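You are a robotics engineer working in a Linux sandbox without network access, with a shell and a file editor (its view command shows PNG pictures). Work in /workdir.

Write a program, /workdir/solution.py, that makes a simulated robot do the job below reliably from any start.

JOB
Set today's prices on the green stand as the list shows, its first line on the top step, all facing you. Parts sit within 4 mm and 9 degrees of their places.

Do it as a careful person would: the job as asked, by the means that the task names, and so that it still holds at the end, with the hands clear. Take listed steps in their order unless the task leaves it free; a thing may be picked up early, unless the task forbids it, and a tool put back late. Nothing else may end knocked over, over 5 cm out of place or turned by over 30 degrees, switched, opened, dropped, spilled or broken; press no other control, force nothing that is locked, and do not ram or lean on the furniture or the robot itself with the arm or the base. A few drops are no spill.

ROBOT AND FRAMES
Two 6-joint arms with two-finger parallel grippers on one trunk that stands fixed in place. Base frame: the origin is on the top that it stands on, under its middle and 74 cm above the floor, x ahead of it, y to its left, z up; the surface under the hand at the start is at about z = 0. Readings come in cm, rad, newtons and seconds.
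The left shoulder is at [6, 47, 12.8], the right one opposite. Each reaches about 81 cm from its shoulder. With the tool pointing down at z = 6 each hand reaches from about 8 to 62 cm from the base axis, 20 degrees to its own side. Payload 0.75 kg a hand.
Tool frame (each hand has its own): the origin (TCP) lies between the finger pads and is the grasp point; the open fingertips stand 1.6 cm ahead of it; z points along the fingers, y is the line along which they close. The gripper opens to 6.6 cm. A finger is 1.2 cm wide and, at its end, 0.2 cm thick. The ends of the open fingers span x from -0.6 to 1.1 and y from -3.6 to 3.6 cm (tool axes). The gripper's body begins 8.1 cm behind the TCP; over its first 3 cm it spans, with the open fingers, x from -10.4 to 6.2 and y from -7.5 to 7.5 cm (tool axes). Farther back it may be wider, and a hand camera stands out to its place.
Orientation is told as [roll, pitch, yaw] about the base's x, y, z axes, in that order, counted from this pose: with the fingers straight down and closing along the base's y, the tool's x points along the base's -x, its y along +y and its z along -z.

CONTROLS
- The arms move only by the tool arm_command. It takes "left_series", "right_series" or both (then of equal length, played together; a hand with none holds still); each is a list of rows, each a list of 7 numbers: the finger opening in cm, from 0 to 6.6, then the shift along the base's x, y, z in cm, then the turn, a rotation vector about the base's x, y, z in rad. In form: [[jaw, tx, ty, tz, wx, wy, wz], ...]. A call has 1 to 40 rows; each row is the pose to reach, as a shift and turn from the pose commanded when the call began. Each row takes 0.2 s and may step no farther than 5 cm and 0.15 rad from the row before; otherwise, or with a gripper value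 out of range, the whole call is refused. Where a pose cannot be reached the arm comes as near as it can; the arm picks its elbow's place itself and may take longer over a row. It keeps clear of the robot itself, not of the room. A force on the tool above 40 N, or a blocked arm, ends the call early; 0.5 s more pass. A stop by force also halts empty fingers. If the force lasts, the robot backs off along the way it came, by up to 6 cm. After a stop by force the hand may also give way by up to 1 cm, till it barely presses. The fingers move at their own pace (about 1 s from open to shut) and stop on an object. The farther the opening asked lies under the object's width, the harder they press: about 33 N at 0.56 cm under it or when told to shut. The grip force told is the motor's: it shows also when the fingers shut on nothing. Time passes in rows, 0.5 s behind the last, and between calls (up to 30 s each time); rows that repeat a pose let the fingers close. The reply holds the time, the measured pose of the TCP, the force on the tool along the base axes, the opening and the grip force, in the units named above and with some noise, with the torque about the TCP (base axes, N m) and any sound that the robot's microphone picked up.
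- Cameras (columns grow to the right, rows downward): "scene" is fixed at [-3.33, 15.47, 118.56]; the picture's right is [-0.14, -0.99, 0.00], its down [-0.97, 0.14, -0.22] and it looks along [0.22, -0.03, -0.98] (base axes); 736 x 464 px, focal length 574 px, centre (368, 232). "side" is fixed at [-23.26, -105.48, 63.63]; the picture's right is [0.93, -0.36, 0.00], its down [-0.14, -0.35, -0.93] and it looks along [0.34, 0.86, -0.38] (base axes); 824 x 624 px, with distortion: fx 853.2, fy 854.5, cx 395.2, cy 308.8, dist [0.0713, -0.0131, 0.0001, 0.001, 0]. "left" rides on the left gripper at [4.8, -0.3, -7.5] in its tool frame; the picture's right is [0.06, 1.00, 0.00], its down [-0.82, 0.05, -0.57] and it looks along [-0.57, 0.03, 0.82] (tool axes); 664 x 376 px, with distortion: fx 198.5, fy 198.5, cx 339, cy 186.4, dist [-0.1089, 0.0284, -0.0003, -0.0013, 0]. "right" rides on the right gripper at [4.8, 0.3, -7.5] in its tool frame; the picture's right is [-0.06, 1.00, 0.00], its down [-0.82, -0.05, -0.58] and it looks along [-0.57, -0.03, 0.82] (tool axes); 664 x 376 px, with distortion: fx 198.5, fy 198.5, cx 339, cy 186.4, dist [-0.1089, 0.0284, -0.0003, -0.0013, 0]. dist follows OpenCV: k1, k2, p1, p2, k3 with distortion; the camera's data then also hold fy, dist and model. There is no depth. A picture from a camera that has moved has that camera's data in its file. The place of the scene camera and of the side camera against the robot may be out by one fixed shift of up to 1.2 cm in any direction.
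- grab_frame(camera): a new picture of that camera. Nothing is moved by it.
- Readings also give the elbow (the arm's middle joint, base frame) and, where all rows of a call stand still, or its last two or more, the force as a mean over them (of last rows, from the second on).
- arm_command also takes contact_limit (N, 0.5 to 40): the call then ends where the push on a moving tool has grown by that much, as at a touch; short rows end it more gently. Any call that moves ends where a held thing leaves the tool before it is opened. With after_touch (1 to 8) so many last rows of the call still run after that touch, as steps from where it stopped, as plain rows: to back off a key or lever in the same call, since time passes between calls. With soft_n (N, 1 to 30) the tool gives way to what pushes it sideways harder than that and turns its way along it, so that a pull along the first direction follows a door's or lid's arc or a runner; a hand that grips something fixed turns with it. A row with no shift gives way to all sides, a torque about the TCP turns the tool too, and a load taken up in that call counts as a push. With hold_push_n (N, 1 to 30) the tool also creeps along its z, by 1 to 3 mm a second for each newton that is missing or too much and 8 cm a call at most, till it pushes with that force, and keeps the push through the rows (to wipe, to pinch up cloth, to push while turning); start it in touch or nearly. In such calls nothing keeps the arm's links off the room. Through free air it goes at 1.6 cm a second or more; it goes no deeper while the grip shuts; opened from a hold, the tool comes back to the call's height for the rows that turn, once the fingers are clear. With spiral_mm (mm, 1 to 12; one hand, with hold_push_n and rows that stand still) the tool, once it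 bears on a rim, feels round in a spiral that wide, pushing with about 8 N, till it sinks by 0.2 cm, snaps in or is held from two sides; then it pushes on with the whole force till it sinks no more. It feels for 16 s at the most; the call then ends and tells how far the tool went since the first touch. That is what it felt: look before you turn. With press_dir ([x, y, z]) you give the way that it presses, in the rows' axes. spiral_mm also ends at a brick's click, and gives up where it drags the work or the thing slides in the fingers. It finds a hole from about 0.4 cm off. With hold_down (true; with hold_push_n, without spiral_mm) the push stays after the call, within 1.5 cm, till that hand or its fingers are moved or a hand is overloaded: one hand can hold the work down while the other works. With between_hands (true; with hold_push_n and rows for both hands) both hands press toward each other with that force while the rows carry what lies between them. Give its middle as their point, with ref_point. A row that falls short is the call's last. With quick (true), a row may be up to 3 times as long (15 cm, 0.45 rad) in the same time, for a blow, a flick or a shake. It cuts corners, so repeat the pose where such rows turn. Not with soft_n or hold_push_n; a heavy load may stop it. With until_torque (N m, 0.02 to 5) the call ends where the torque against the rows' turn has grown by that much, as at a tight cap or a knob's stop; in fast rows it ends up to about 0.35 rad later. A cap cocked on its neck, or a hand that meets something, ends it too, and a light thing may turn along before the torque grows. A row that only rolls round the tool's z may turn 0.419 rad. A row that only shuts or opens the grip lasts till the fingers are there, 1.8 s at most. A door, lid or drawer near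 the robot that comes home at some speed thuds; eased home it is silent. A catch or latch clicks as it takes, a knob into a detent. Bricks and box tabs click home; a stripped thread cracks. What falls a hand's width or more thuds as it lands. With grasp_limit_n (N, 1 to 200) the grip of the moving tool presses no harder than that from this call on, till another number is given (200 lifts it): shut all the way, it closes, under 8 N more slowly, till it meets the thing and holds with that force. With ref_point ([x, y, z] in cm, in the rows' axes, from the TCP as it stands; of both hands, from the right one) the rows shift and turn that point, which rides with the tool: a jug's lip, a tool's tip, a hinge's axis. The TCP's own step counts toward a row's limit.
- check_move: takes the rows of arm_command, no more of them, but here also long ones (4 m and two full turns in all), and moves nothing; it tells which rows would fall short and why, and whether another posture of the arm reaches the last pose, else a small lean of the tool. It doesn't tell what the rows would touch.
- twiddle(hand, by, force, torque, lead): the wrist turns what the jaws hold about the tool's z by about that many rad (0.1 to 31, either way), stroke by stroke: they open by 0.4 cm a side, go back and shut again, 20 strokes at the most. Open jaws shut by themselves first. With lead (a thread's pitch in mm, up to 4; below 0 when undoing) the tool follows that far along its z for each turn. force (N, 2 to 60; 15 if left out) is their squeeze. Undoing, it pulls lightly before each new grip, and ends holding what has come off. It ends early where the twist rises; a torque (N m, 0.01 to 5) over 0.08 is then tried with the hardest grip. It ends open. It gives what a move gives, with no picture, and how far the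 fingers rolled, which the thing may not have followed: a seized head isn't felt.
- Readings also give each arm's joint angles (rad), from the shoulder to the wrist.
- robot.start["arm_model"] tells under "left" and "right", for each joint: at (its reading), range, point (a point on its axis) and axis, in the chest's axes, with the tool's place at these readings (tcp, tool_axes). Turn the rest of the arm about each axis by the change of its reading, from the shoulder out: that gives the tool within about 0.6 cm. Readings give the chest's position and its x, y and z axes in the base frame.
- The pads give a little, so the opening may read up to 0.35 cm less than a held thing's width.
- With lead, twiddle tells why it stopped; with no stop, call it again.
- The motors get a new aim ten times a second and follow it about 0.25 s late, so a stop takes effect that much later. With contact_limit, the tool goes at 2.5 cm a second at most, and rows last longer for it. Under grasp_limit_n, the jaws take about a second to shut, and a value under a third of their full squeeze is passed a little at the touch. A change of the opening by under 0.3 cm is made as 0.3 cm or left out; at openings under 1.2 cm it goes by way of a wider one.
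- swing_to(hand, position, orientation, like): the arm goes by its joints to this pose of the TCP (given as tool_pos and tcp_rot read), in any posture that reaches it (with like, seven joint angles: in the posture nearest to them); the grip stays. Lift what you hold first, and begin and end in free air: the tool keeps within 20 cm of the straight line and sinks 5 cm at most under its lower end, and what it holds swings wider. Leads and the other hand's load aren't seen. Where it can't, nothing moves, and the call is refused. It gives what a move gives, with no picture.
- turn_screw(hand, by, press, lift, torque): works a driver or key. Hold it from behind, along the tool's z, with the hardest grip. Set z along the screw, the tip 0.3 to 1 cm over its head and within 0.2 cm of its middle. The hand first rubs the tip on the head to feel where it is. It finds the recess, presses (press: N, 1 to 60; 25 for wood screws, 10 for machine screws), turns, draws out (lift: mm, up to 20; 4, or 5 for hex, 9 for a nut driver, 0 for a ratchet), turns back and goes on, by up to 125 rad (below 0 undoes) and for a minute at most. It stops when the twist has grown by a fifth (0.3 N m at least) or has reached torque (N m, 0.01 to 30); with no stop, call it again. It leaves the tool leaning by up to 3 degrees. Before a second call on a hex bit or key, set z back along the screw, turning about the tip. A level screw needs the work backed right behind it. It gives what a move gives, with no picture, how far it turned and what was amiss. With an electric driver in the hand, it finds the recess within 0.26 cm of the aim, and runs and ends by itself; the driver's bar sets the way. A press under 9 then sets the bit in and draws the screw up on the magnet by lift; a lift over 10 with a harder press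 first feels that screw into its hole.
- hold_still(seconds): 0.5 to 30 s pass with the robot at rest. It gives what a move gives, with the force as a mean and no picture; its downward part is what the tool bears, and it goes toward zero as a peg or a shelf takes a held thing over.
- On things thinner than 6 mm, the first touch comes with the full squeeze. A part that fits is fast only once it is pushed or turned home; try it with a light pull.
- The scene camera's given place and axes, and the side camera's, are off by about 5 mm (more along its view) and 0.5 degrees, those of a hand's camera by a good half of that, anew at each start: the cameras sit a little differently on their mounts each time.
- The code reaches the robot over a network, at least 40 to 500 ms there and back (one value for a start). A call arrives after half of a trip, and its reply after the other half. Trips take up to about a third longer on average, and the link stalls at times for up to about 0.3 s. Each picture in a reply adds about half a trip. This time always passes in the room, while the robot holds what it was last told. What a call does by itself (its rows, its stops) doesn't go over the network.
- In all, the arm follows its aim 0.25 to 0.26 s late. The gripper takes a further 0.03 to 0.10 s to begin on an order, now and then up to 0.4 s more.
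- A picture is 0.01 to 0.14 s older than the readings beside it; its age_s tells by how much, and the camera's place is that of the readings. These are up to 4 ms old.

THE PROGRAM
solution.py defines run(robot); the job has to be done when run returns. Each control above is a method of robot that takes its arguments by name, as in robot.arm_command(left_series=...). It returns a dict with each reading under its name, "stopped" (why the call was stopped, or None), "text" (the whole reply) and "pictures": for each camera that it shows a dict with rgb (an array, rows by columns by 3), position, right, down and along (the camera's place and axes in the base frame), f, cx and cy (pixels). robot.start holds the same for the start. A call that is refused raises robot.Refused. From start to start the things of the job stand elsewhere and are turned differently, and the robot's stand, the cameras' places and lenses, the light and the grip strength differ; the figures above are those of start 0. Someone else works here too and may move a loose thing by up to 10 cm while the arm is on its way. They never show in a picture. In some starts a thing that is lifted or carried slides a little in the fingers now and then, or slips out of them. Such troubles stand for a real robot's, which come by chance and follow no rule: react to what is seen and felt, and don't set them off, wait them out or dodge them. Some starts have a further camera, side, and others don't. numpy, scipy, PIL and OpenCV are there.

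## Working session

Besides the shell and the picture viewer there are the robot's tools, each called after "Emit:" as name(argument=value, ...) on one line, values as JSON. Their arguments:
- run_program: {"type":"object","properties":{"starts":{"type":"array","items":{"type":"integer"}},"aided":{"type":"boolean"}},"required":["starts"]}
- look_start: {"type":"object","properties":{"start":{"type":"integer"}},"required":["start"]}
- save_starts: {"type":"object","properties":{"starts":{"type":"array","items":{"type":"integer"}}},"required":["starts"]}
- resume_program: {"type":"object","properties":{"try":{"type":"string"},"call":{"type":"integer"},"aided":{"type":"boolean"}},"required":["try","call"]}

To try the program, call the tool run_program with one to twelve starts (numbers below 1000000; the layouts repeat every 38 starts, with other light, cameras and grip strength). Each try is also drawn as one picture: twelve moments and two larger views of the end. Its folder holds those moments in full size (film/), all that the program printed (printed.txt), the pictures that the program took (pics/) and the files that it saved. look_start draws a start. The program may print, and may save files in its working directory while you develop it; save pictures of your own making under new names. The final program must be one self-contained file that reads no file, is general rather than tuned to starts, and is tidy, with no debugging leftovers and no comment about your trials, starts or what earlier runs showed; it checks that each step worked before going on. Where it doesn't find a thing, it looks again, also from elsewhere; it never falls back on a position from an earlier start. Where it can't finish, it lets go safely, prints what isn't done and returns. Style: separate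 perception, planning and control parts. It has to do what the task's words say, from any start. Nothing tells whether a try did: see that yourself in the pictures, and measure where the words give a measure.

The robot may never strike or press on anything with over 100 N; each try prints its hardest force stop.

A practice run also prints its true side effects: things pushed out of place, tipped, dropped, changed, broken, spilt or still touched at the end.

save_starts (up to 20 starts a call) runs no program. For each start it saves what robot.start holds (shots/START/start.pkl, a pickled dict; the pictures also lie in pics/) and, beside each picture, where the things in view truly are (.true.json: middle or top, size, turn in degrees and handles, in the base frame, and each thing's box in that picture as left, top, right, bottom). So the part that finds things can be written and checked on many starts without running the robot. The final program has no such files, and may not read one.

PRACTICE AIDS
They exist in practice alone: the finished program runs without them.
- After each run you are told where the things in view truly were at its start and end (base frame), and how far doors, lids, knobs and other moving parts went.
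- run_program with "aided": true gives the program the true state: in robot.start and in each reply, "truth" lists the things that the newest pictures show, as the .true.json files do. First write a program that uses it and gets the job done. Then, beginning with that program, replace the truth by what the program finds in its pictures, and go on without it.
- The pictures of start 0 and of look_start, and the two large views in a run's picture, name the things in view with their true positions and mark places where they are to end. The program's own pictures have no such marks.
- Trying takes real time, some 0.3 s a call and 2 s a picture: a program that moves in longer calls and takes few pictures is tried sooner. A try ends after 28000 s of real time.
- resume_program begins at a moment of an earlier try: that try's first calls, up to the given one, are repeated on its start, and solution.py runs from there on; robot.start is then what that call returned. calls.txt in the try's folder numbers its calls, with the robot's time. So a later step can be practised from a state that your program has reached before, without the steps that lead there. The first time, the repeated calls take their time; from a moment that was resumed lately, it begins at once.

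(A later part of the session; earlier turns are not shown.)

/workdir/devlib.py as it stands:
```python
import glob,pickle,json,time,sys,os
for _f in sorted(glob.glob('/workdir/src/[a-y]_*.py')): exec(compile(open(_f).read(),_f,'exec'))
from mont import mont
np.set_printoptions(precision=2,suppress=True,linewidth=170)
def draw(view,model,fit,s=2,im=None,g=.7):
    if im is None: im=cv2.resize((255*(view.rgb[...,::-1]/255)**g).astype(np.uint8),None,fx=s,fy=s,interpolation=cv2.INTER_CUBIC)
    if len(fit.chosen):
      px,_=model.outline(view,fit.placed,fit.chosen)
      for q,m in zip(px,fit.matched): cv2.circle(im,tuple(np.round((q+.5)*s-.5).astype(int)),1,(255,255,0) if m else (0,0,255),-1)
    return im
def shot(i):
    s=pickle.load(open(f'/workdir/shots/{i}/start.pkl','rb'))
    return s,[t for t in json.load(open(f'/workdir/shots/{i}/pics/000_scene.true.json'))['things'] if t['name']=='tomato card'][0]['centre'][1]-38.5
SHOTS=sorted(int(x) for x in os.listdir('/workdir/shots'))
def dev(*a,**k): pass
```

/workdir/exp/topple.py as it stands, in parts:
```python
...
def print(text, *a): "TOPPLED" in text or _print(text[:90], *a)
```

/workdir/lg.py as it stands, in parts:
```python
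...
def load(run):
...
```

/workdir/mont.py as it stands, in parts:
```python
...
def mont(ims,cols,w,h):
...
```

```bash
cd /workdir && cat src/f_plan.py; sed -n 100,160p src/e_read.py; python lg.py 024_start150 925 975 | cut -c1-200
```

```text
# =============================================================================
# Planning
# =============================================================================

DOWN = np.diag([-1.0, 1.0, -1.0])
OUTWARD = {"left": 1, "right": -1}
WIDE_OPEN, AJAR = 6.6, 3.0
PADS = np.array([0.3, 0, 1.2])
COMFORTABLE_STRETCH, FULL_STRETCH = 56.5, 59.0
LEAN_RANGE = (-0.2, 0.86)
TIPPING_ROLL, LYING_ROLL = 0.56, 1.12
CLEARANCE = 2.5
HUE_TOLERANCE = 0.55


def working_axes(side, lean=0.0):
    """Fingers down and closing along x, the camera on the arm's own side, leaning away from it."""
    outward = OUTWARD[side]
    return turn([-outward * lean, 0, 0]) @ turn([0, 0, -outward * np.pi / 2]) @ DOWN


def rest_pose(side, lean=0.0):
    return pose([25, 52 * OUTWARD[side], 27], working_axes(side, lean))


def grasp_pose(side, piece, lean, inward=0.0):
    """The tool in the piece's frame: the fingertips pinch its faces, a card's nearer to the camera."""
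    axes = working_axes(side, lean)
    along = OUTWARD[side] * (0.3 * (piece.width - TILE_WIDTH) - inward)
    return pose([0, along, PIECE_HEIGHT - 1.9 + 0.5 * lean] - axes @ PADS, axes)


def grasp_lean(side, offset, wanted):
    """The lean against a piece with this offset from its seat that the hand has room for, nearest to the wanted."""
    cocked = -OUTWARD[side] * turn_vector(offset[:3, :3])[0]
    return np.clip(wanted + cocked, LEAN_RANGE[0], LEAN_RANGE[1] - 0.15 * abs(cocked)) - cocked


def set_down_pose(side, piece, slot, excess):
    """A piece's pose in a slot: seated or, if held with a lean beyond the hand's range, cocked on a corner.

    Past its tipping point it is laid almost on its side, so that it does not tumble on.
    """
    roll = OUTWARD[side] * (excess if abs(excess) < TIPPING_ROLL else np.sign(excess) * LYING_ROLL)
    return slot.seat() @ pose([0, slot.depth * np.sin(roll), piece.width / 2 * abs(np.sin(roll))], turn([roll, 0, 0]))


def skyline(fixtures, first, last, margin):
    """Height of the highest thing near the straight way between two points."""
    way = np.linspace(first[:3], last[:3], 40)
    top = 0.0
    for fixture in fixtures:
        model = fixture.model()
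        local = transform(inverse(fixture.pose), way)[:, None, :2]
        near = np.all((local > model.low[:, :2] - margin) & (local < model.high[:, :2] + margin), axis=2).any(0)
        top = max([top, *model.high[near, 2]])
    return top


def carrying_height(fixtures, piece, first, last):
    """How high a piece's foot has to be carried between two points."""
    return skyline(fixtures, first, last, np.array([2.5, piece.width / 2 + 2.5])) + CLEARANCE


def choose_lean(chain, side, piece, target):
    """The least lean of the hand with which the arm holds the piece well over its target."""
    over = raised(target.seat(), PIECE_HEIGHT + CLEARANCE)
    for lean in np.radians(np.arange(6 if piece.width == TILE_WIDTH else 12, 46, 3)):
        if chain.stretch(over @ grasp_pose(side, piece, lean)) < COMFORTABLE_STRETCH:
            break
    return lean


def mismatch(piece, target, lines):
    """How badly a piece fits what the list asks for in a slot of the stand; from 1 on it is wrong."""
    line = lines[STEPS - 1 - target.row]
    if piece.width != target.width or not piece.legibility:
        return np.inf
    if target.column == 0:
        return hue_gap(piece.colour, line.colour) / HUE_TOLERANCE
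    return 0.0 if piece.digit == line.digits[target.column - 1] else np.inf


def plan_moves(lines, stand, racks, chains):
    """(side, source, target) for each empty slot of the stand that a piece in the racks fits.

    The steps are filled from the bottom up, so the hand never works in front of taller pieces,
    and within a step the far reaches come first, while the leaning hand has room.
    """
    targets = [slot for slot in stand.slots if slot.piece is None]
    sources = [(side, slot) for side, rack in racks.items() for slot in rack.slots if slot.piece]
    costs = np.full((len(targets), len(sources)), 1e3)
    for (i, target), (j, (side, source)) in itertools.product(enumerate(targets), enumerate(sources)):
        wrong = mismatch(source.piece, target, lines)
        if wrong < 1:
            costs[i, j] = 20 * wrong + (chains[side].stretch(target.seat() @ pose(axes=DOWN)) / 50) ** 4
    moves = [(*sources[j], targets[i]) for i, j in zip(*linear_sum_assignment(costs)) if costs[i, j] < 1e3]
    return sorted(moves, key=lambda move: (move[2].row, -chains[move[0]].stretch(move[2].seat() @ pose(axes=DOWN))))
    paper = np.percentile(strip[:, :30].reshape(-1, 3), 80, axis=0)
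    vivid = np.linalg.norm(chroma(strip) - chroma(paper), axis=2)
    coloured = (vivid > 0.55).astype(np.uint8)
    dot, disc = (cv2.getStructuringElement(cv2.MORPH_ELLIPSE, (size, size)) for size in (5, 7))
    patches = cv2.morphologyEx(cv2.morphologyEx(coloured, cv2.MORPH_OPEN, dot), cv2.MORPH_CLOSE, disc, iterations=2)
    _, labels, stats, centres = cv2.connectedComponentsWithStats(patches)
    for label in 1 + np.argsort(centres[1:, 0]):
        blob = (labels == label).astype(np.uint8)
        if stats[label, 4] < 35 or abs(centres[label, 1] - len(strip) / 2) > 12:
            continue
        around = (cv2.dilate(blob, disc, iterations=2) > cv2.dilate(coloured, disc))
        if around.any() and np.mean(strip[around].mean(1) > 0.5 * paper.mean()) > 0.8:
            richest = (blob > 0) & (vivid >= np.median(vivid[blob > 0]))
            return np.median(strip[richest], axis=0) * np.array(PAPER) / paper
        return None


def read_lines(view):
    """The lines of the price list that a view shows, from first to last."""
    view = view.straightened()
    ink = darkness(view.rgb, 15)
    found = [read_price(view, ink, blobs) for level in (0.3, 0.45, 0.6) for blobs in price_shapes(ink > level)]
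    lines = []
    for line in sorted(filter(None, found), key=lambda line: -line.score):
        if all(np.linalg.norm(line.origin - other.origin) > np.linalg.norm(other.axes[1]) for other in lines):
            line.colour = read_icon(view, line)
            lines.append(line)
    dev("list", lines=str([(l.digits, round(float(l.score) / 3, 2), None if l.colour is None else round(hue(l.colour))) for l in lines]))  # DEV
    return sorted(lines, key=lambda line: line.origin @ lines[0].axes[1])


def read_lists(views):
    """Whole readings of the list, as the views give them. A picture that one view lacks may come from another."""
    lines, colours = [], {}
    for seen in map(read_lines, views):
        colours.update({line.digits: line.colour for line in seen if line.colour is not None})
        lines = seen if len(seen) == STEPS else lines
        for line in lines:
            if line.colour is None and sum(other.digits == line.digits for other in lines) == 1:
                line.colour = colours.get(line.digits)
        if lines and all(line.colour is not None for line in lines):
            yield lines


def read_tile(view, placed):
    """The digit on a tile at this pose in the camera's frame, and how well it matches."""
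    across, down = np.moveaxis(GLYPH_GRID * DIGIT_HEIGHT, -1, 0)
    face = np.stack([np.full_like(across, -PIECE_THICKNESS / 2), -across, DIGIT_MIDDLE - down], -1)
    pixels = view.project(transform(placed, face))
    facing = -unit(inverse(placed)[:3, 3] - [0, 0, DIGIT_MIDDLE])[0]
    if facing < 0.17 or view.shows(pixels, 0).mean() < 0.93:
        return None, 0.0
    return read_digit(darkness(view.colours(pixels), 11))


def tile_sits(view, slot, tile):
    """Whether a view from the front shows a tile's digit upright and where it is when the tile is seated."""
    digit, legibility = read_tile(view, inverse(view.pose) @ slot.seat())
    dev("sits", digit=digit, wanted=tile.digit, legibility=legibility)  # DEV
    return digit == tile.digit and legibility > WELL_READ

925 look r green s n194 0.89 jump[-0.04  0.05 -0.02 |  0.1  -0.0   0.0] sp8
926 held c2 foot1 step[-0.04 -0.41 -9.4 ]
927 steer [-0.00 -0.13 -2.94 |  0.3  -0.1   0.0]
928 force force=[-0.3 -2.1 -0.4] over=1.34 aim=1.02
930 nudge w 0 11 0 -3 1 -2 | m -2 13 0 1 0 -2 | s 0 0 0 0 0 -2 | p 4 22 10 2 6 1
932 look r green s n168 0.89 jump[ 0.01  0.01 -0.03 | -0.1   0.0  -0.1] sp8
933 held c2 foot0 step[-0.04 -0.42 -9.51]
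934 steer [ 0.08 -0.07 -2.17 |  1.1  -0.5  -0.0]
935 force force=[-0.8 -0.4  0.5] over=0.57 aim=0.6
937 nudge w 0 4 0 -5 0 -3 | m 0 1 0 -3 0 0 | s 0 0 0 1 0 0 | p 4 22 10 2 6 2
939 look r green s n170 0.91 jump[ 0.01  0.02 -0.00 |  0.0  -0.0   0.0] sp8
940 held c2 foot0 step[-0.04 -0.43 -9.56]
941 steer [ 0.01 -0.03 -2.09 |  1.3  -0.2  -0.1]
942 force force=[0.6 0.3 1.2] over=0.49 aim=0.25
944 nudge w 0 0 23 12 -29 -16 | m 0 6 28 16 -26 -23 | s 0 0 17 5 -13 1 | p 4 22 10 2 6 2
946 look r green s n143 0.92 jump[ 0.03  0.02 -0.01 | -0.1  -0.0  -0.1] sp8
947 held c2 foot0 step[-0.04 -0.43 -9.6 ]
948 steer [ 0.09  0.15 -1.00 |  1.5  -0.3  -0.1]
949 force force=[ 0.2 -0.1  2. ] over=-0.6 aim=-0.06
951 nudge w 0 0 47 37 -70 -43 | m 0 -13 47 45 -72 -42 | s 0 0 5 4 1 -7 | p 4 22 10 2 6 2
953 look r green s n158 0.93 jump[ 0.09 -0.06  0.01 | -0.1  -0.1  -0.2] sp8
954 held c2 foot0 step[-0.01 -0.41 -9.73]
955 steer [-0.10 -0.08 -0.72 | -0.5   0.3   0.8]
956 force force=[ 0.1 -6.  13. ] over=-0.88 aim=-1.6
958 nudge w 0 16 0 7 0 -17 | m -1 -1 9 17 -10 -15 | s 0 -5 0 8 0 0 | p 4 22 10 2 6 2
960 look r green s n155 0.90 jump[ 0.03  0.01 -0.01 |  0.0  -0.0  -0.1] sp8
961 held c2 foot0 step[ -0.01  -0.41 -10.03]
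962 steer [-0.09 -0.11 -0.70 | -0.7   0.2   0.7]
963 force force=[-0.8 -3.5 11.7] over=-0.9 aim=-1.8
965 nudge w 0 19 0 6 0 -18 | m -2 0 3 13 -4 -18 | s 0 -17 0 10 0 2 | p 4 22 10 2 6 2
967 look r green s n158 0.93 jump[ 0.00 -0.02  0.01 | -0.1   0.0  -0.1] sp8
968 held c2 foot0 step[ -0.    -0.42 -10.29]
969 steer [-0.09 -0.12 -0.70 | -0.6   0.3   0.4]
970 force force=[-1.5 -6.  10.9] over=-0.9 aim=-2.0
973 nudge w 0 -42 -51 -52 83 66 | m 3 -37 -45 -57 86 73 | s 0 -38 -3 6 -1 -6 | p 4 22 10 2 6 2
```

```bash
cd /workdir && cat > t60.py <<'EOF'
from lg import *
ws=[]
for d in sorted(glob.glob('/workdir/runs/02[0-4]_*')):
    if not os.path.exists(d+'/log.pkl'): continue
    L=pickle.load(open(d+'/log.pkl','rb'))
    for i,(k,e) in enumerate(L):
        if k=='nudge': ws.append((np.abs(e['wanted']).max(),os.path.basename(d),i))
ws.sort(reverse=True)
print(len(ws));print(ws[:15])
print(np.percentile([w[0] for w in ws],[50,90,99,99.9]))
for d in sorted(glob.glob('/workdir/runs/024_*')):
    if not os.path.exists(d+'/log.pkl'): continue
    L=pickle.load(open(d+'/log.pkl','rb'))
    print(os.path.basename(d),' '.join(f"{i}:{e['wanted']}/{e['digit']}:{e['legibility']:.2f}" for i,(k,e) in enumerate(L) if k=='sits'))
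EOF
python t60.py
```

```text
7430
[(np.float64(0.5226293974511202), '021_start23', 2946), (np.float64(0.4367975060880546), '022_start3', 472), (np.float64(0.43396200204293345), '021_start23', 506), (np.float64(0.43374949422642417), '021_start23', 2848), (np.float64(0.4288960685844671), '023_start3', 549), (np.float64(0.41889971653234365), '023_start29', 2929), (np.float64(0.415632797553618), '023_start31', 1516), (np.float64(0.4119652457558464), '022_start31', 1231), (np.float64(0.4096751940714809), '022_start26', 1995), (np.float64(0.40241369350179135), '021_start2', 2024), (np.float64(0.3994005456169179), '021_start31', 1603), (np.float64(0.3989627922998681), '023_start26', 2517), (np.float64(0.39837646069263566), '020_start2', 670), (np.float64(0.3982010402281777), '022_start29', 410), (np.float64(0.3977394770665434), '023_start3', 2388)]
[0.04 0.16 0.29 0.41]
024_start1 235:0/0:0.96 330:0/0:0.92 425:8/8:0.93 521:7/7:0.95 621:5/5:0.96 703:0/0:0.93 980:1/1:0.93 1080:0/0:0.95 1170:4/4:0.95 1252:2/2:0.95 1340:5/5:0.93 1442:1/1:0.95
024_start105 250:0/0:0.93 331:0/0:0.94 419:8/8:0.94 501:7/7:0.96 590:5/5:0.92 677:0/0:0.92 938:1/1:0.95 1024:0/0:0.94 1115:4/4:0.93 1204:2/2:0.95 1302:5/5:0.93 1384:1/1:0.96
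024_start107 162:8/8:0.92 243:0/0:0.95 431:0/0:0.94 531:5/5:0.92 698:0/0:0.95 779:7/7:0.94 861:4/4:0.96 966:1/1:0.94 1128:0/0:0.95 1326:1/1:0.95 1413:2/2:0.90 1494:5/5:0.96
024_start11 294:8/8:0.92 381:0/0:0.94 467:0/0:0.84 566:5/5:0.92 647:0/0:0.93 729:7/7:0.94 1011:4/4:0.95 1092:1/1:0.93 1173:0/0:0.89 1297:1/1:0.94 1379:2/2:0.94 1542:5/5:0.92
024_start112 238:0/0:0.93 347:0/0:0.93 442:8/8:0.95 643:7/7:0.95 725:5/5:0.94 806:0/0:0.93 1071:1/1:0.95 1152:0/0:0.94 1250:4/4:0.92 1332:2/2:0.93 1411:5/5:0.94 1500:1/1:0.95
024_start150 270:0/0:0.95 351:0/0:0.95 433:8/8:0.92 522:7/7:0.96 604:5/5:0.91 692:0/0:0.95 977:1/2:0.00 1629:0/0:0.95 1713:4/4:0.95 1800:2/2:0.94 1881:5/5:0.95 1963:1/1:0.95
024_start202 252:0/0:0.94 354:8/8:0.93 435:0/0:0.93 517:5/5:0.92 605:7/7:0.85 704:0/0:0.93 970:1/1:0.95 1059:4/4:0.93 1148:0/0:0.91 1229:2/2:0.95 1311:1/1:0.95 1386:5/5:0.92
024_start23 251:0/0:0.96 339:0/0:0.94 427:8/8:0.95 613:7/7:0.97 699:5/5:0.93 809:0/0:0.92 1079:1/1:0.94 1170:0/0:0.94 1316:4/4:0.92 1398:2/2:0.96 1494:5/6:0.00 1597:1/1:0.94
024_start26 260:8/8:0.93 348:0/0:0.93 453:0/0:0.94 540:5/5:0.93 621:0/0:0.94 703:7/7:0.95 987:4/4:0.94 1082:1/1:0.94 1175:0/0:0.94 1264:1/1:0.95 1346:2/2:0.94 1509:5/5:0.92
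024_start29 251:0/0:0.94 339:0/0:0.94 665:8/8:0.94 759:7/7:0.94 856:5/5:0.92 949:0/0:0.94 1228:1/1:0.95 1309:0/0:0.92 1398:4/4:0.94 1494:2/2:0.94 1569:5/5:0.00 1667:1/1:0.94
024_start31 142:8/8:0.91 247:0/0:0.95 439:0/0:0.96 528:5/5:0.95 718:0/0:0.95 799:7/7:0.95 881:4/4:0.91 987:1/1:0.94 1163:0/0:0.95 1345:1/1:0.94 1426:2/2:0.94 1519:5/5:0.95
024_start36 275:0/0:0.96 382:0/0:0.94 464:8/8:0.94 539:7/7:0.95 642:5/5:0.95 723:0/0:0.94 985:1/1:0.95 1066:0/0:0.93 1177:4/4:0.82 1289:2/2:0.93 1375:5/6:0.81 1481:1/1:0.95
```

```bash
cd /workdir && python lg.py 024_start150 raw 939 953 967 976 985 988 && python lg.py 024_start150 870 927 | cut -c1-160 | grep -v nudge
```

```text
870 look r right r n110 0.83 jump[ 0.08 -0.33  0.27 |  0.5  -0.2  -0.5] sp24
872 grasp inward=0.0
873 steer [-0.40  0.19 -6.42 | -1.5   0.2   0.4]
877 look r right r n118 0.76 jump[ 0.23  0.19 -0.10 | -0.8  -0.0  -0.6] sp24
878 steer [-0.14  0.00  0.25 |  1.4  -0.1   0.6]
879 steer [-0.14  0.00 -3.15 |  1.4  -0.1   0.6]
883 look r right r n107 0.86 jump[ 0.17 -0.07 -0.08 | -0.3  -0.3  -0.5] sp8
884 steer [-0.39  0.16  0.18 |  0.8   0.7   0.9]
888 look r right r n92 0.77 jump[ 0.04 -0.03  0.03 |  0.0  -0.1  -0.1] sp8
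889 steer [-0.05  0.13  0.18 |  0.0  -0.4   0.4]
891 gripped opening=0.38
893 look r right r n82 0.80 jump[ 0.04  0.03 -0.02 | -0.1  -0.0  -0.1] sp8
898 look r green s n229 0.88 jump[-0.22  0.10 -0.19 |  0.2   0.2   0.4] sp24
899 held c3 foot1 step[-0.07 -0.35 -8.51]
900 steer [ 0.20  0.54  0.83 |  8.4  -0.2  -1.0]
904 look r green s n252 0.84 jump[ 0.24 -0.06  0.12 | -0.2  -0.4  -0.6] sp8
905 held c2 foot1 step[-0.07 -0.37 -8.61]
906 steer [-0.41  0.27  0.36 |  1.4  -0.2   1.2]
907 steer [-0.41  0.27 -4.94 |  1.4  -0.2   1.2]
911 look r green s n221 0.90 jump[ 0.23 -0.01 -0.02 | -0.3  -0.3  -0.8] sp24
912 held c2 foot1 step[-0.08 -0.39 -8.74]
913 steer [-0.46  0.37 -0.18 | -0.8   0.9   1.7]
917 look r green s n216 0.89 jump[-0.01  0.03  0.03 | -0.0   0.0  -0.1] sp8
918 held c2 foot1 step[-0.06 -0.4  -9.24]
919 steer [ 0.04 -0.26 -0.66 | -0.7   0.1  -0.0]
920 steer [ 0.04 -0.26 -3.86 | -0.7   0.1  -0.0]
921 force force=[-1.8 -4.  -0.7] over=2.26 aim=inf
925 look r green s n194 0.89 jump[-0.04  0.05 -0.02 |  0.1  -0.0   0.0] sp8
926 held c2 foot1 step[-0.04 -0.41 -9.4 ]
```

View /workdir/v/a.png

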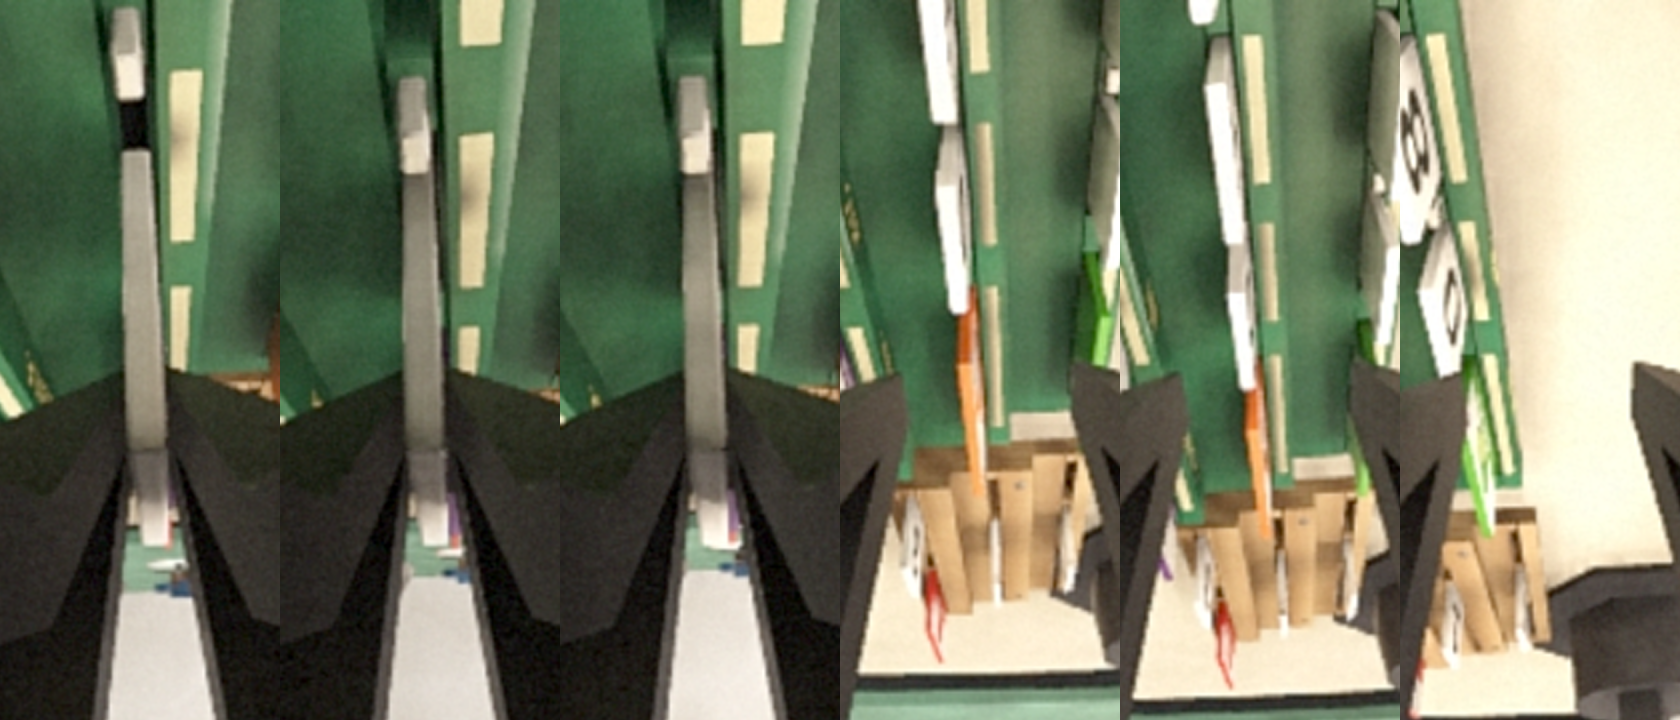

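```bash
cd /workdir && cat > t61.py <<'EOF'
from lg import *
L=load(sys.argv[1])
ims=[cv2.resize(cv2.imread(L[i][1]['pic']['file'])[0:300,150:530],None,fx=2,fy=2,interpolation=cv2.INTER_CUBIC) for i in map(int,sys.argv[2:])]
cv2.imwrite('/workdir/v/a.png',mont(ims,min(2,len(ims)),760,600))
EOF
python t61.py 024_start150 893 898 976 988
```

```text
(no output)
```

View /workdir/v/a.png

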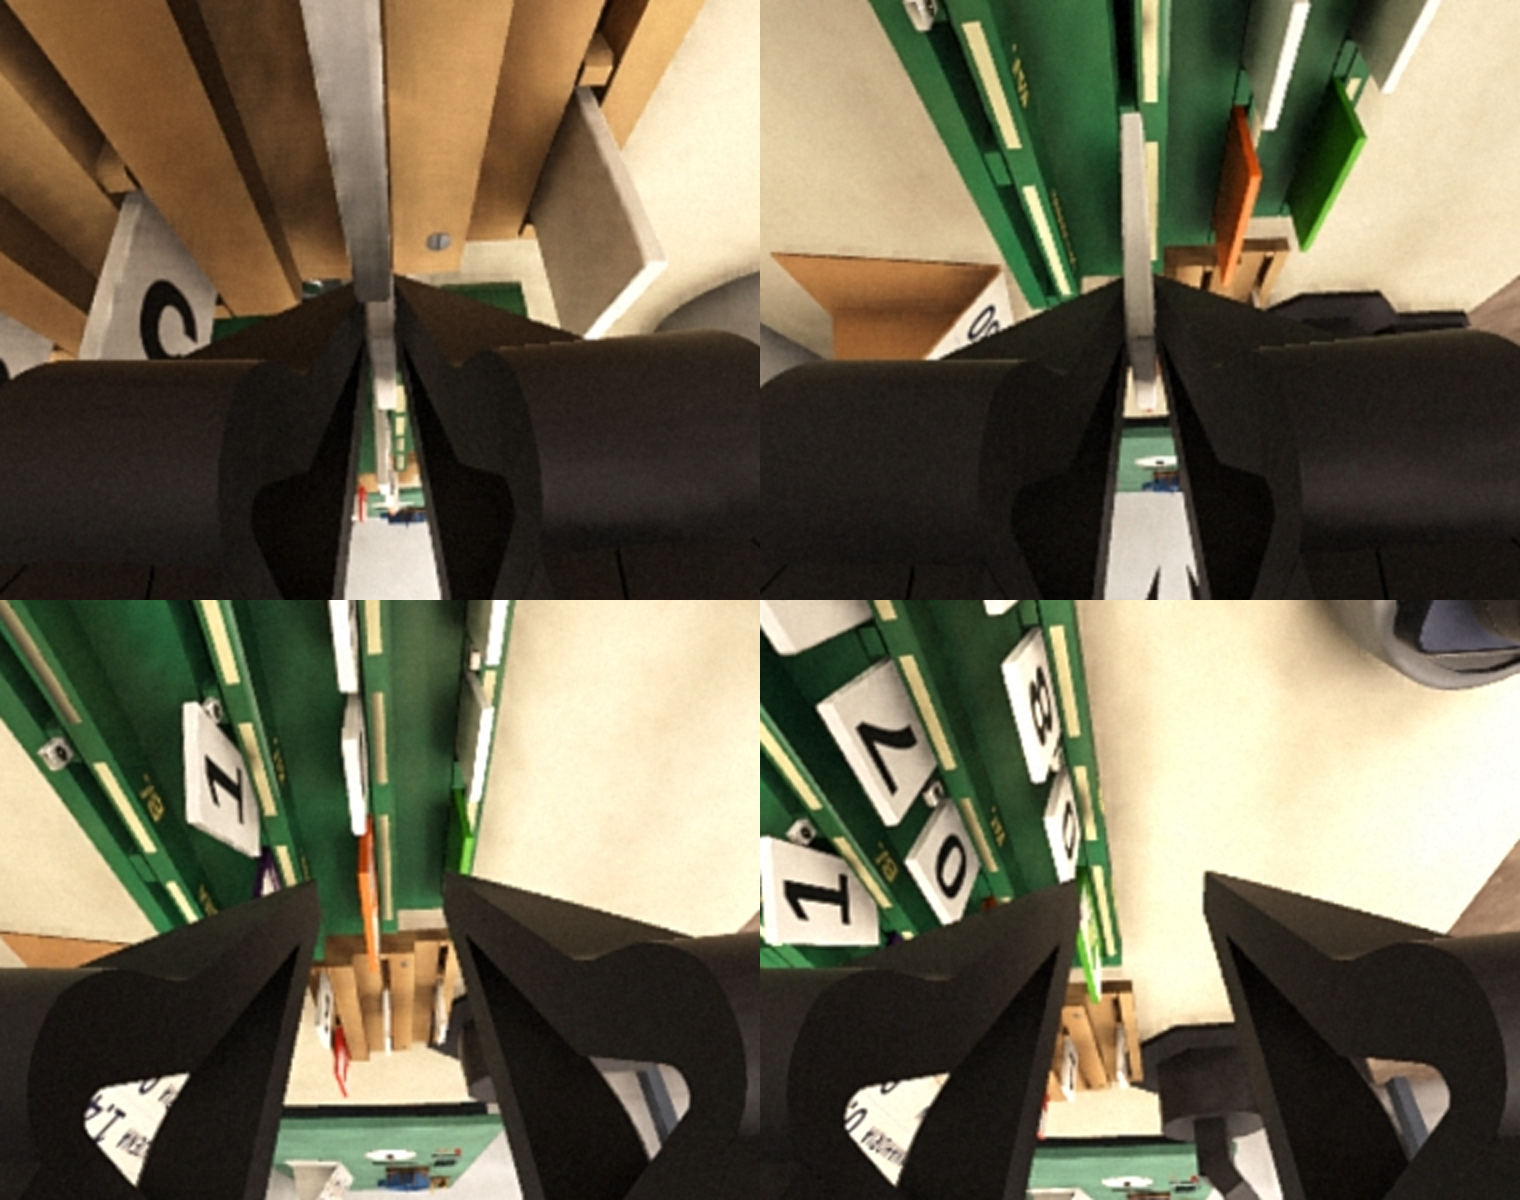

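```bash
cd /workdir && cat src/d_piece.py
```

```text
# =============================================================================
# Perception: one piece, seen edge-on by the hand that is at it
# =============================================================================

def rim_breaks(view, placed, rim):
    """Where the colour changes along a line on a piece's rim: the points, and how strongly."""
    dense = np.vstack([np.linspace(first, last, 60, endpoint=False) for first, last in zip(rim, rim[1:])])
    lengths = np.r_[0, np.cumsum(np.linalg.norm(np.diff(view.project(transform(placed, dense)), axis=0), axis=1))]
    even = np.stack([np.interp(np.arange(0, lengths[-1] + 4, 0.5), lengths, column) for column in dense.T], 1)
    pixels = view.project(transform(placed, even[:, None] + np.outer(np.linspace(-0.12, 0.12, 5), [1, 0, 0])))
    profile = gaussian_filter1d(view.colours(pixels).mean(1), 1.2, axis=0)
    slope = np.linalg.norm(np.gradient(profile, axis=0), axis=1)
    peaks = np.flatnonzero((slope >= maximum_filter1d(slope, 9)) & view.covers(pixels[:, 2], 1))
    peaks = peaks[(peaks >= 8) & (peaks < len(slope) - 8)]
    sharp, broad = (tint(profile[peaks + reach]) - tint(profile[peaks - reach]) for reach in (4, 8))
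    strength = np.minimum(np.linalg.norm(sharp, axis=1), np.linalg.norm(2 * sharp - broad, axis=1))
    keep = np.sort(np.argsort(-strength)[:min(10, np.sum(strength > 0.035))])
    return even[peaks[keep]], strength[keep]


class Slide:
    """How far a piece has shifted (y, z) and turned in its own plane, searched for on a grid.

    The evidence is where the colour breaks along the piece's rim: at the foot and the top of the
    camera's end, whose y has the sign near, and at the top of the other end.
    """

    GRID = np.stack(np.meshgrid(np.arange(-15, 16) * 0.04, np.arange(-36, 21) * 0.05, np.arange(-17, 18) * 0.015,
                                indexing="ij"), -1)
    PIVOT = np.array([0, 0, 4.2])

    def __init__(self, piece, placed, near, pinch=0.0):
        self.first, self.near, self.pinch, self.step = placed, near, pinch, np.zeros(3)
        self.eye = inverse(placed)[:3, 3]
        end = near * piece.width / 2
        self.rim = np.array([[0, end, 0], [0, end, 2.2], [0, end, PIECE_HEIGHT], [0, -end, PIECE_HEIGHT]])
        arms = (self.rim - self.PIVOT) @ [0, 1, 1j]
        moved = arms * np.exp(1j * self.GRID[..., 2:]) + (self.GRID @ [1, 1j, 0])[..., None] + 1j * self.PIVOT[2]
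        self.bearings = self.bearing(moved.real, moved.imag)

    def bearing(self, y, z):
        return self.near * np.arctan2(self.eye[1] - y, self.eye[2] - z)

    def placed(self):
        """The piece's likely pose in the camera's frame."""
        return self.first @ pose(self.PIVOT + [0, *self.step[:2]], turn([self.step[2], 0, 0])) @ pose(-self.PIVOT)

    def odds(self, end_play):
        """Between two pictures a piece mostly stays, now and then sags, and seldom is knocked askew."""
        events = ((1.0, [0, 0, 0], [0.05 + end_play / 2, 0.04, 0.006]),
                  (0.05, [0, -0.35, 0.04 * self.pinch], [0.07, 0.3, 0.01 + 0.03 * abs(self.pinch)]),
                  (0.0025, [0, 0, 0], [0.25, 0.5, 0.14]))
        return sum(weight * np.exp(-0.5 * np.sum(((self.GRID - self.step - change) / spread) ** 2, -1))
                   for weight, change, spread in events)

    def observe(self, view, foot_seen, end_play=0.0):
        """Follow the piece into a new picture. Gives the number of corners that show where they should."""
        beyond, placed = np.array([0, 2.5 * self.near, 0]), self.placed()
        breaks, strength = rim_breaks(view, placed, [self.rim[0] + beyond, *self.rim, self.rim[-1] - beyond])
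        _, y, z = transform(inverse(self.first) @ placed, breaks).T
        scale = np.arange(-0.5, 1.6, 0.001)
        pixels = (scale[:, None] - self.bearing(y, z)) * view.focal[1]
        support = np.log1p(np.exp(-0.5 * (pixels / 1.2) ** 2) @ (60 * np.minimum(strength / 0.2, 1) ** 3))
        passed = (pixels > 0) @ np.maximum(strength - 0.1, 0)
        corners = np.interp(self.bearings[..., [0, 2, 3] if foot_seen else [2, 3]], scale, support)
        corners[..., -1] *= (self.bearings[..., 3] - self.bearings[..., 2]) * view.focal[1] > 4
        amiss = np.interp(self.bearings[..., 2:] - 0.025, scale, passed)
        amiss -= np.interp(self.bearings[..., [0 if foot_seen else 1, 2]] + 0.025, scale, passed)
        odds = self.odds(end_play) * np.exp(corners.sum(-1) - np.clip(15 * amiss, 0, 3).sum(-1))
        best = self.GRID.reshape(-1, 3)[odds.argmax()]
        odds *= np.all(np.abs(self.GRID - best) < [0.1, 0.12, 0.02], axis=-1)
        self.step = np.tensordot(odds, self.GRID, 3) / odds.sum()
        return int(np.sum(np.tensordot(odds, corners, 3) > odds.sum()))


def pinched(hold):
    """A piece's pose in the tool once the pads have centred it and pressed it flat between them."""
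    normal = [0, np.sign(hold[1, 0]), 0]
    axes = turn(np.cross(hold[:3, 0], normal)) @ hold[:3, :3]
    return pose(transform(hold, Slide.PIVOT) * [1, 0, 1], axes) @ pose(-Slide.PIVOT)


def foot_in_sight(view, slide, fixture):
    """Whether the foot of a piece's near end shows, with no other piece or decimal point to blend with."""
    to_fixture = inverse(fixture.pose) @ view.pose
    eye, model = to_fixture[:3, 3], fixture.model()
    sight = transform(to_fixture @ slide.placed(), slide.rim[0] + [[0, 0, 0], [0, 0.5 * slide.near, 0]]) - eye
    distance, _, box = model.cast(eye, unit(sight))
    on_piece = np.isfinite(distance) & np.isclose((model.high - model.low)[box, 0], PIECE_THICKNESS)
    beyond_end = slide.near * (inverse(slide.placed())[1, 3] - slide.rim[0, 1]) > 1
    return beyond_end and distance[0] > np.linalg.norm(sight[0]) and not on_piece.any()


def shows_rim(view, placed, piece):
    """Whether a piece's colour shows where its top is at this pose in the camera's frame."""
    colour = view.median_colour(transform(placed, piece.top()))
    return colour is not None and np.linalg.norm(chroma(colour) - chroma(piece.colour)) < 0.4


def card_sits(view, slot, card, near):
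    """Whether a view from over a slot shows both top corners of a card where they are when it is seated."""
    for lean in (0.0, -0.035, 0.035, -0.07, 0.07):
        placed = inverse(view.pose) @ slot.seat() @ pose(axes=turn([0, lean, 0]))
        if not shows_rim(view, placed, card):
            continue
        slide = Slide(card, placed, near)
        corners = slide.observe(view, False, SLOT_END_PLAY)
        dev("stands", lean=lean, corners=corners, step=slide.step)  # DEV
        if corners == 2 and np.all(np.abs(slide.step) < [0.35, 0.35, 0.07]):
            return True
    return False
```

```bash
cd /workdir && sed -n 1,62p src/e_read.py; cat devlib.py | head -40; cat src/b_parts.py | sed -n 1,116p
```

```text
# =============================================================================
# Perception: reading the list, the tiles and the cards
# =============================================================================

FONT = """
..+###+.. ..+##+... ..+###+.. ..+###+.. ....+##+. .#######. ..+####.. +#######+ ..#####.. ..+###+..
.+#####+. .+####... .###+###. .#######. ....###+. .#######. .+######. +#######+ .###+###. .###+##+.
.##+.+##. +#+###... .##+..##+ +##...##. ...+###+. .##...... .##+..#+. ......##. +##...##+ +##..+##.
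+##...##+ ...+##... .++...##+ ......##+ ..+#++#+. .##...... .##...... .....##+. .##...##+ +##...##+
+##...##+ ...+##... .....+##. .....+##. ..##.+#+. +##+##+.. +##.+++.. ....+##.. .##+.+##. +##...##+
+##...##+ ...+##... .....##+. ...+###.. .+#+.+#+. +#######. +#######. ....##+.. ..#####.. +##+.+##+
+##...##+ ...+##... ....##+.. ...+###+. +#+..+#+. .++..+##+ +##+.+##+ ...+##... .###+###. .#######+
+##...##+ ...+##... ..+##+... ......##+ ##+..###. ......### +##...##+ ...##+... +##...##+ ..+++.##+
+##...##+ ...+##... ..##+.... .++...##+ ######### ......##+ +##...##+ ..+##.... +##...##+ ......##.
.##+.+##. ...+##... .###..... +##...##+ +++++###+ +##...##+ .##+..##+ ..+##.... +##...##+ .+#..+##.
.+#####+. .++###++. +###++++. .#######. .....+##. .#######. .+##+###. ..###.... .#######. .######+.
..+###+.. +#######+ +#######+ ..+####.. .....+#+. ..####+.. ..+###+.. ..##+.... ..+####.. ..####+..
"""
GLYPHS = [cv2.resize(np.pad(np.float32([[".+#".index(mark) for mark in row] for row in glyph]), 1), None, fx=2, fy=2)
          for glyph in zip(*(line.split() for line in FONT.strip().splitlines()))]
GLYPH_GRID = np.stack(np.meshgrid(np.arange(-13.5, 14), np.arange(-16.5, 17)), -1) / 24
DIGIT_HEIGHT, DIGIT_MIDDLE, DIGIT_ADVANCE = 3.38, 3.8, 0.785
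LEGIBLE, WELL_READ, CLEAR_LEAD = 0.78, 0.86, 0.04


def darkness(rgb, stroke):
    """How much darker than its ground each pixel is, for marks thinner than stroke pixels."""
    grey = rgb.mean(2) + 2
    return 1 - grey / cv2.blur(cv2.morphologyEx(grey, cv2.MORPH_CLOSE, np.ones((stroke, stroke))), (3, 3))


def read_digit(patch):
    """The digit in a patch sampled on GLYPH_GRID and how well it matches (0 when in doubt)."""
    scores = np.array([cv2.matchTemplate(patch, glyph, cv2.TM_CCOEFF_NORMED).max() for glyph in GLYPHS])
    second, best = np.argsort(scores)[-2:]
    sure = scores[best] > max(LEGIBLE, scores[second] + CLEAR_LEAD)
    return int(best), float(scores[best]) * sure


def hue(colour):
    return float(cv2.cvtColor(np.float32([[colour]]), cv2.COLOR_RGB2HSV)[0, 0, 0])


def hue_gap(first, second):
    """How far apart two colours are on a wheel with one step each to red, orange, yellow, green and violet."""
    first, second = np.interp([hue(first), hue(second)], [0, 24, 50, 100, 290, 360], range(6))
    return abs((first - second + 2.5) % 5 - 2.5)


class Line:
    """One line of the list: its three digits, its picture's colour and where it lies in the view."""

    def __init__(self, digits, score, origin, axes):
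        self.digits, self.score, self.origin, self.axes = digits, score, origin, axes
        self.colour = None


def price_shapes(marked):
    """Groups of three blobs that are spaced like the digits of 0.00 round a point."""
    _, labels, stats, centres = cv2.connectedComponentsWithStats(marked.astype(np.uint8), connectivity=4)
import glob,pickle,json,time,sys,os
for _f in sorted(glob.glob('/workdir/src/[a-y]_*.py')): exec(compile(open(_f).read(),_f,'exec'))
from mont import mont
np.set_printoptions(precision=2,suppress=True,linewidth=170)
def draw(view,model,fit,s=2,im=None,g=.7):
    if im is None: im=cv2.resize((255*(view.rgb[...,::-1]/255)**g).astype(np.uint8),None,fx=s,fy=s,interpolation=cv2.INTER_CUBIC)
    if len(fit.chosen):
      px,_=model.outline(view,fit.placed,fit.chosen)
      for q,m in zip(px,fit.matched): cv2.circle(im,tuple(np.round((q+.5)*s-.5).astype(int)),1,(255,255,0) if m else (0,0,255),-1)
    return im
def shot(i):
    s=pickle.load(open(f'/workdir/shots/{i}/start.pkl','rb'))
    return s,[t for t in json.load(open(f'/workdir/shots/{i}/pics/000_scene.true.json'))['things'] if t['name']=='tomato card'][0]['centre'][1]-38.5
SHOTS=sorted(int(x) for x in os.listdir('/workdir/shots'))
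def dev(*a,**k): pass

# =============================================================================
# The parts: sizes and rough colours of the pieces, the stand and the racks
#
# A fixture's frame has x from its front to its back and z up. A piece's frame sits in the middle
# of its foot, with y along its width and z up; its face looks along -x.
# =============================================================================

TABLE = np.array([170.0, 155.0, 120.0])
GREEN = ((25, 80, 42), (20, 64, 34))
WOOD = ((125, 88, 48), (100, 68, 38))
CREAM = (200, 190, 140)
WHITE = (215, 208, 200)
PAPER = (215, 205, 185)

TILE_WIDTH, CARD_WIDTH, PIECE_HEIGHT, PIECE_THICKNESS = 4.0, 8.0, 6.0, 0.5
MIDDLE = np.array([0, 0, PIECE_HEIGHT / 2])
SLOT_GAP, SLOT_END_PLAY = 0.87, 0.2
ROW_PITCH = 5.2
STEPS = 4


class Piece:
    """A number tile or a produce card. Its legibility stays 0 until it has been read."""

    def __init__(self, width, colour=WHITE, digit=None, legibility=0.0):
        self.width, self.colour = width, np.array(colour, float)
        self.digit, self.legibility = digit, legibility
        self.low = np.array([-PIECE_THICKNESS / 2, -width / 2, 0])
        self.high = np.array([PIECE_THICKNESS / 2, width / 2, PIECE_HEIGHT])

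    def box(self, foot=(0, 0, 0), trust=1.0):
        return self.low + foot, self.high + foot, self.colour, 0.68 * self.colour, trust

    def corners(self):
        return np.array(list(itertools.product(*zip(self.low, self.high))))

    def top(self):
        return np.linspace([0, -0.4 * self.width, PIECE_HEIGHT], [0, 0.4 * self.width, PIECE_HEIGHT], 20)


class Slot:
    """A pocket that holds one piece upright.

    offset is the piece's pose against its seat, and trust tells how far its edges may serve as landmarks.
    """

    def __init__(self, fixture, row, column, mouth, width, depth):
        self.fixture, self.row, self.column = fixture, row, column
        self.mouth, self.width, self.depth = np.array(mouth, float), width, depth
        self.floor = self.mouth - [0, 0, depth]
        self.note(None)

    def note(self, piece, trust=0.0, offset=np.eye(4)):
        self.piece, self.trust, self.offset = piece, trust, offset

    def __str__(self):
        return f"slot {self.column + 1} of step {self.row + 1} of the {self.fixture.name}"

    def seat(self):
        """The pose, in the base frame, of a piece that sits here."""
        return self.fixture.pose @ pose(self.floor)

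    def is_seated(self):
        away = difference(self.offset @ pose(MIDDLE), pose(MIDDLE))
        return self.piece is not None and np.all(np.abs(away) < [0.4, 0.25, 0.25, 0.06, 0.15, 0.1])

    def opening(self):
        half = np.array([SLOT_GAP / 2, self.width / 2 + SLOT_END_PLAY, 0.005])
        shade = 0.22 * np.array(self.fixture.colour)
        return self.mouth - half, self.mouth + half, shade, shade, 0.5


class Fixture:
    """The stand or a rack."""

    def __init__(self, name, colour):
        self.name, self.colour = name, colour
        self.steps, self.marks, self.slots = [], [], []
        self.pose = None

    def model(self, spacing=0.4):
        contents = [slot.piece.box(slot.floor, slot.trust) if slot.piece else slot.opening() for slot in self.slots]
        return Model(self.steps + self.marks + contents, spacing)


def make_stand():
    """Four steps, each with a card slot and three tile slots behind cream strips, and a fixed decimal point."""
    stand = Fixture("green stand", GREEN[0])
    columns = ((8.5, CARD_WIDTH), (0.5, TILE_WIDTH), (-5.1, TILE_WIDTH), (-10.3, TILE_WIDTH))
    for row in range(STEPS):
        front, top = ROW_PITCH * row - 9.4, 2.0 + 2.2 * row
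        stand.steps.append(([front, -14, 0], [min(front + ROW_PITCH, 9.4), 14, top], *GREEN, 1))
        stand.marks.append(([front + 1.35, -2.7, top], [front + 1.85, -1.9, top + 1.2], WHITE, WHITE, 0))
        for column, (y, width) in enumerate(columns):
            half = width / 2 + 0.09
            stand.marks.append(([front + 0.38, y - half, top], [front + 0.92, y + half, top + 0.03], CREAM, CREAM, 1))
            stand.slots.append(Slot(stand, row, column, [front + 1.6, y, top], width, 1.6))
    return stand


def make_rack(side):
    """Wooden steps, each with two tile slots and, at the outer end, a card slot; taken as full until read."""
    rack = Fixture(side + " rack", WOOD[0])
    rows, outward = (3, 1) if side == "left" else (4, -1)
    columns = ((-7, TILE_WIDTH), (-2, TILE_WIDTH), (5, CARD_WIDTH))
    for row in range(rows):
        x, top = ROW_PITCH * (row - (rows - 1) / 2), 1.5 + 1.2 * row
        front, back = x - (2.7 if row else 1.6), x + (2.5 if row < rows - 1 else 1.6)
        rack.steps.append(([front, -10, 0], [back, 10, top], *WOOD, 1))
        for column, (y, width) in enumerate(columns):
            slot = Slot(rack, row, column, [x, outward * y, top], width, 1.2)
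            slot.note(Piece(width), trust=float(width == TILE_WIDTH))
            rack.slots.append(slot)
    return rack
```

```bash
cd /workdir && cat rep.py; ls -t *.py | head -12
```

```text
"""summary of a run"""
from lg import *
for r in sys.argv[1:]:
  for d in sorted(glob.glob(f'/workdir/runs/{r}*')):
    if not os.path.exists(d+'/log.pkl'): print(d,'no log');continue
    L=load(os.path.basename(d));out=[];sh=[e['fit']['share'] for k,e in L if k=='look']
    print('==',os.path.basename(d),'t',[e['reply']['time_s'] for k,e in L if k=='arm_command'][-1],'calib',[round(e['share'],2) for k,e in L if k=='calib'],'racks',sum(k=='rack' for k,e in L),'lists',sum(k=='list' for k,e in L),'share min %.2f'%min(sh+[1]))
    for i,(k,e) in enumerate(L):
        if k=='move': out.append([f"{i}:{e['side'][0]}{e['dst'][0]}{e['dst'][1]}",0,'',''])
        if k=='look' and out: out[-1][1]+=1
        if k=='held' and out: out[-1][3]='(%.1f %.1f %.0f)'%(*e['step'][:2],np.degrees(e['step'][2])) if np.any(abs(e['step'])>[.2,.25,.04]) else ''
        if k=='grasp' and e['inward']: out[-1][2]+='in%.1f'%e['inward']
        if k=='seated' and not e['ok']: out[-1][2]+='UNSEATED'
        if k=='trouble' or k=='arm_command' and line(k,e): print(i,k,line(k,e))
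    print(len(out),'moves, looks %.1f'%np.mean([o[1] for o in out] or [0]),' '.join('%s/%d%s%s'%tuple(o) for o in out if o[1]>21 or o[2] or o[3]))
t61.py
t60.py
solution.py
e9.py
t50.py
t49.py
e8.py
t48.py
e7.py
t44.py
e6.py
t47.py
```

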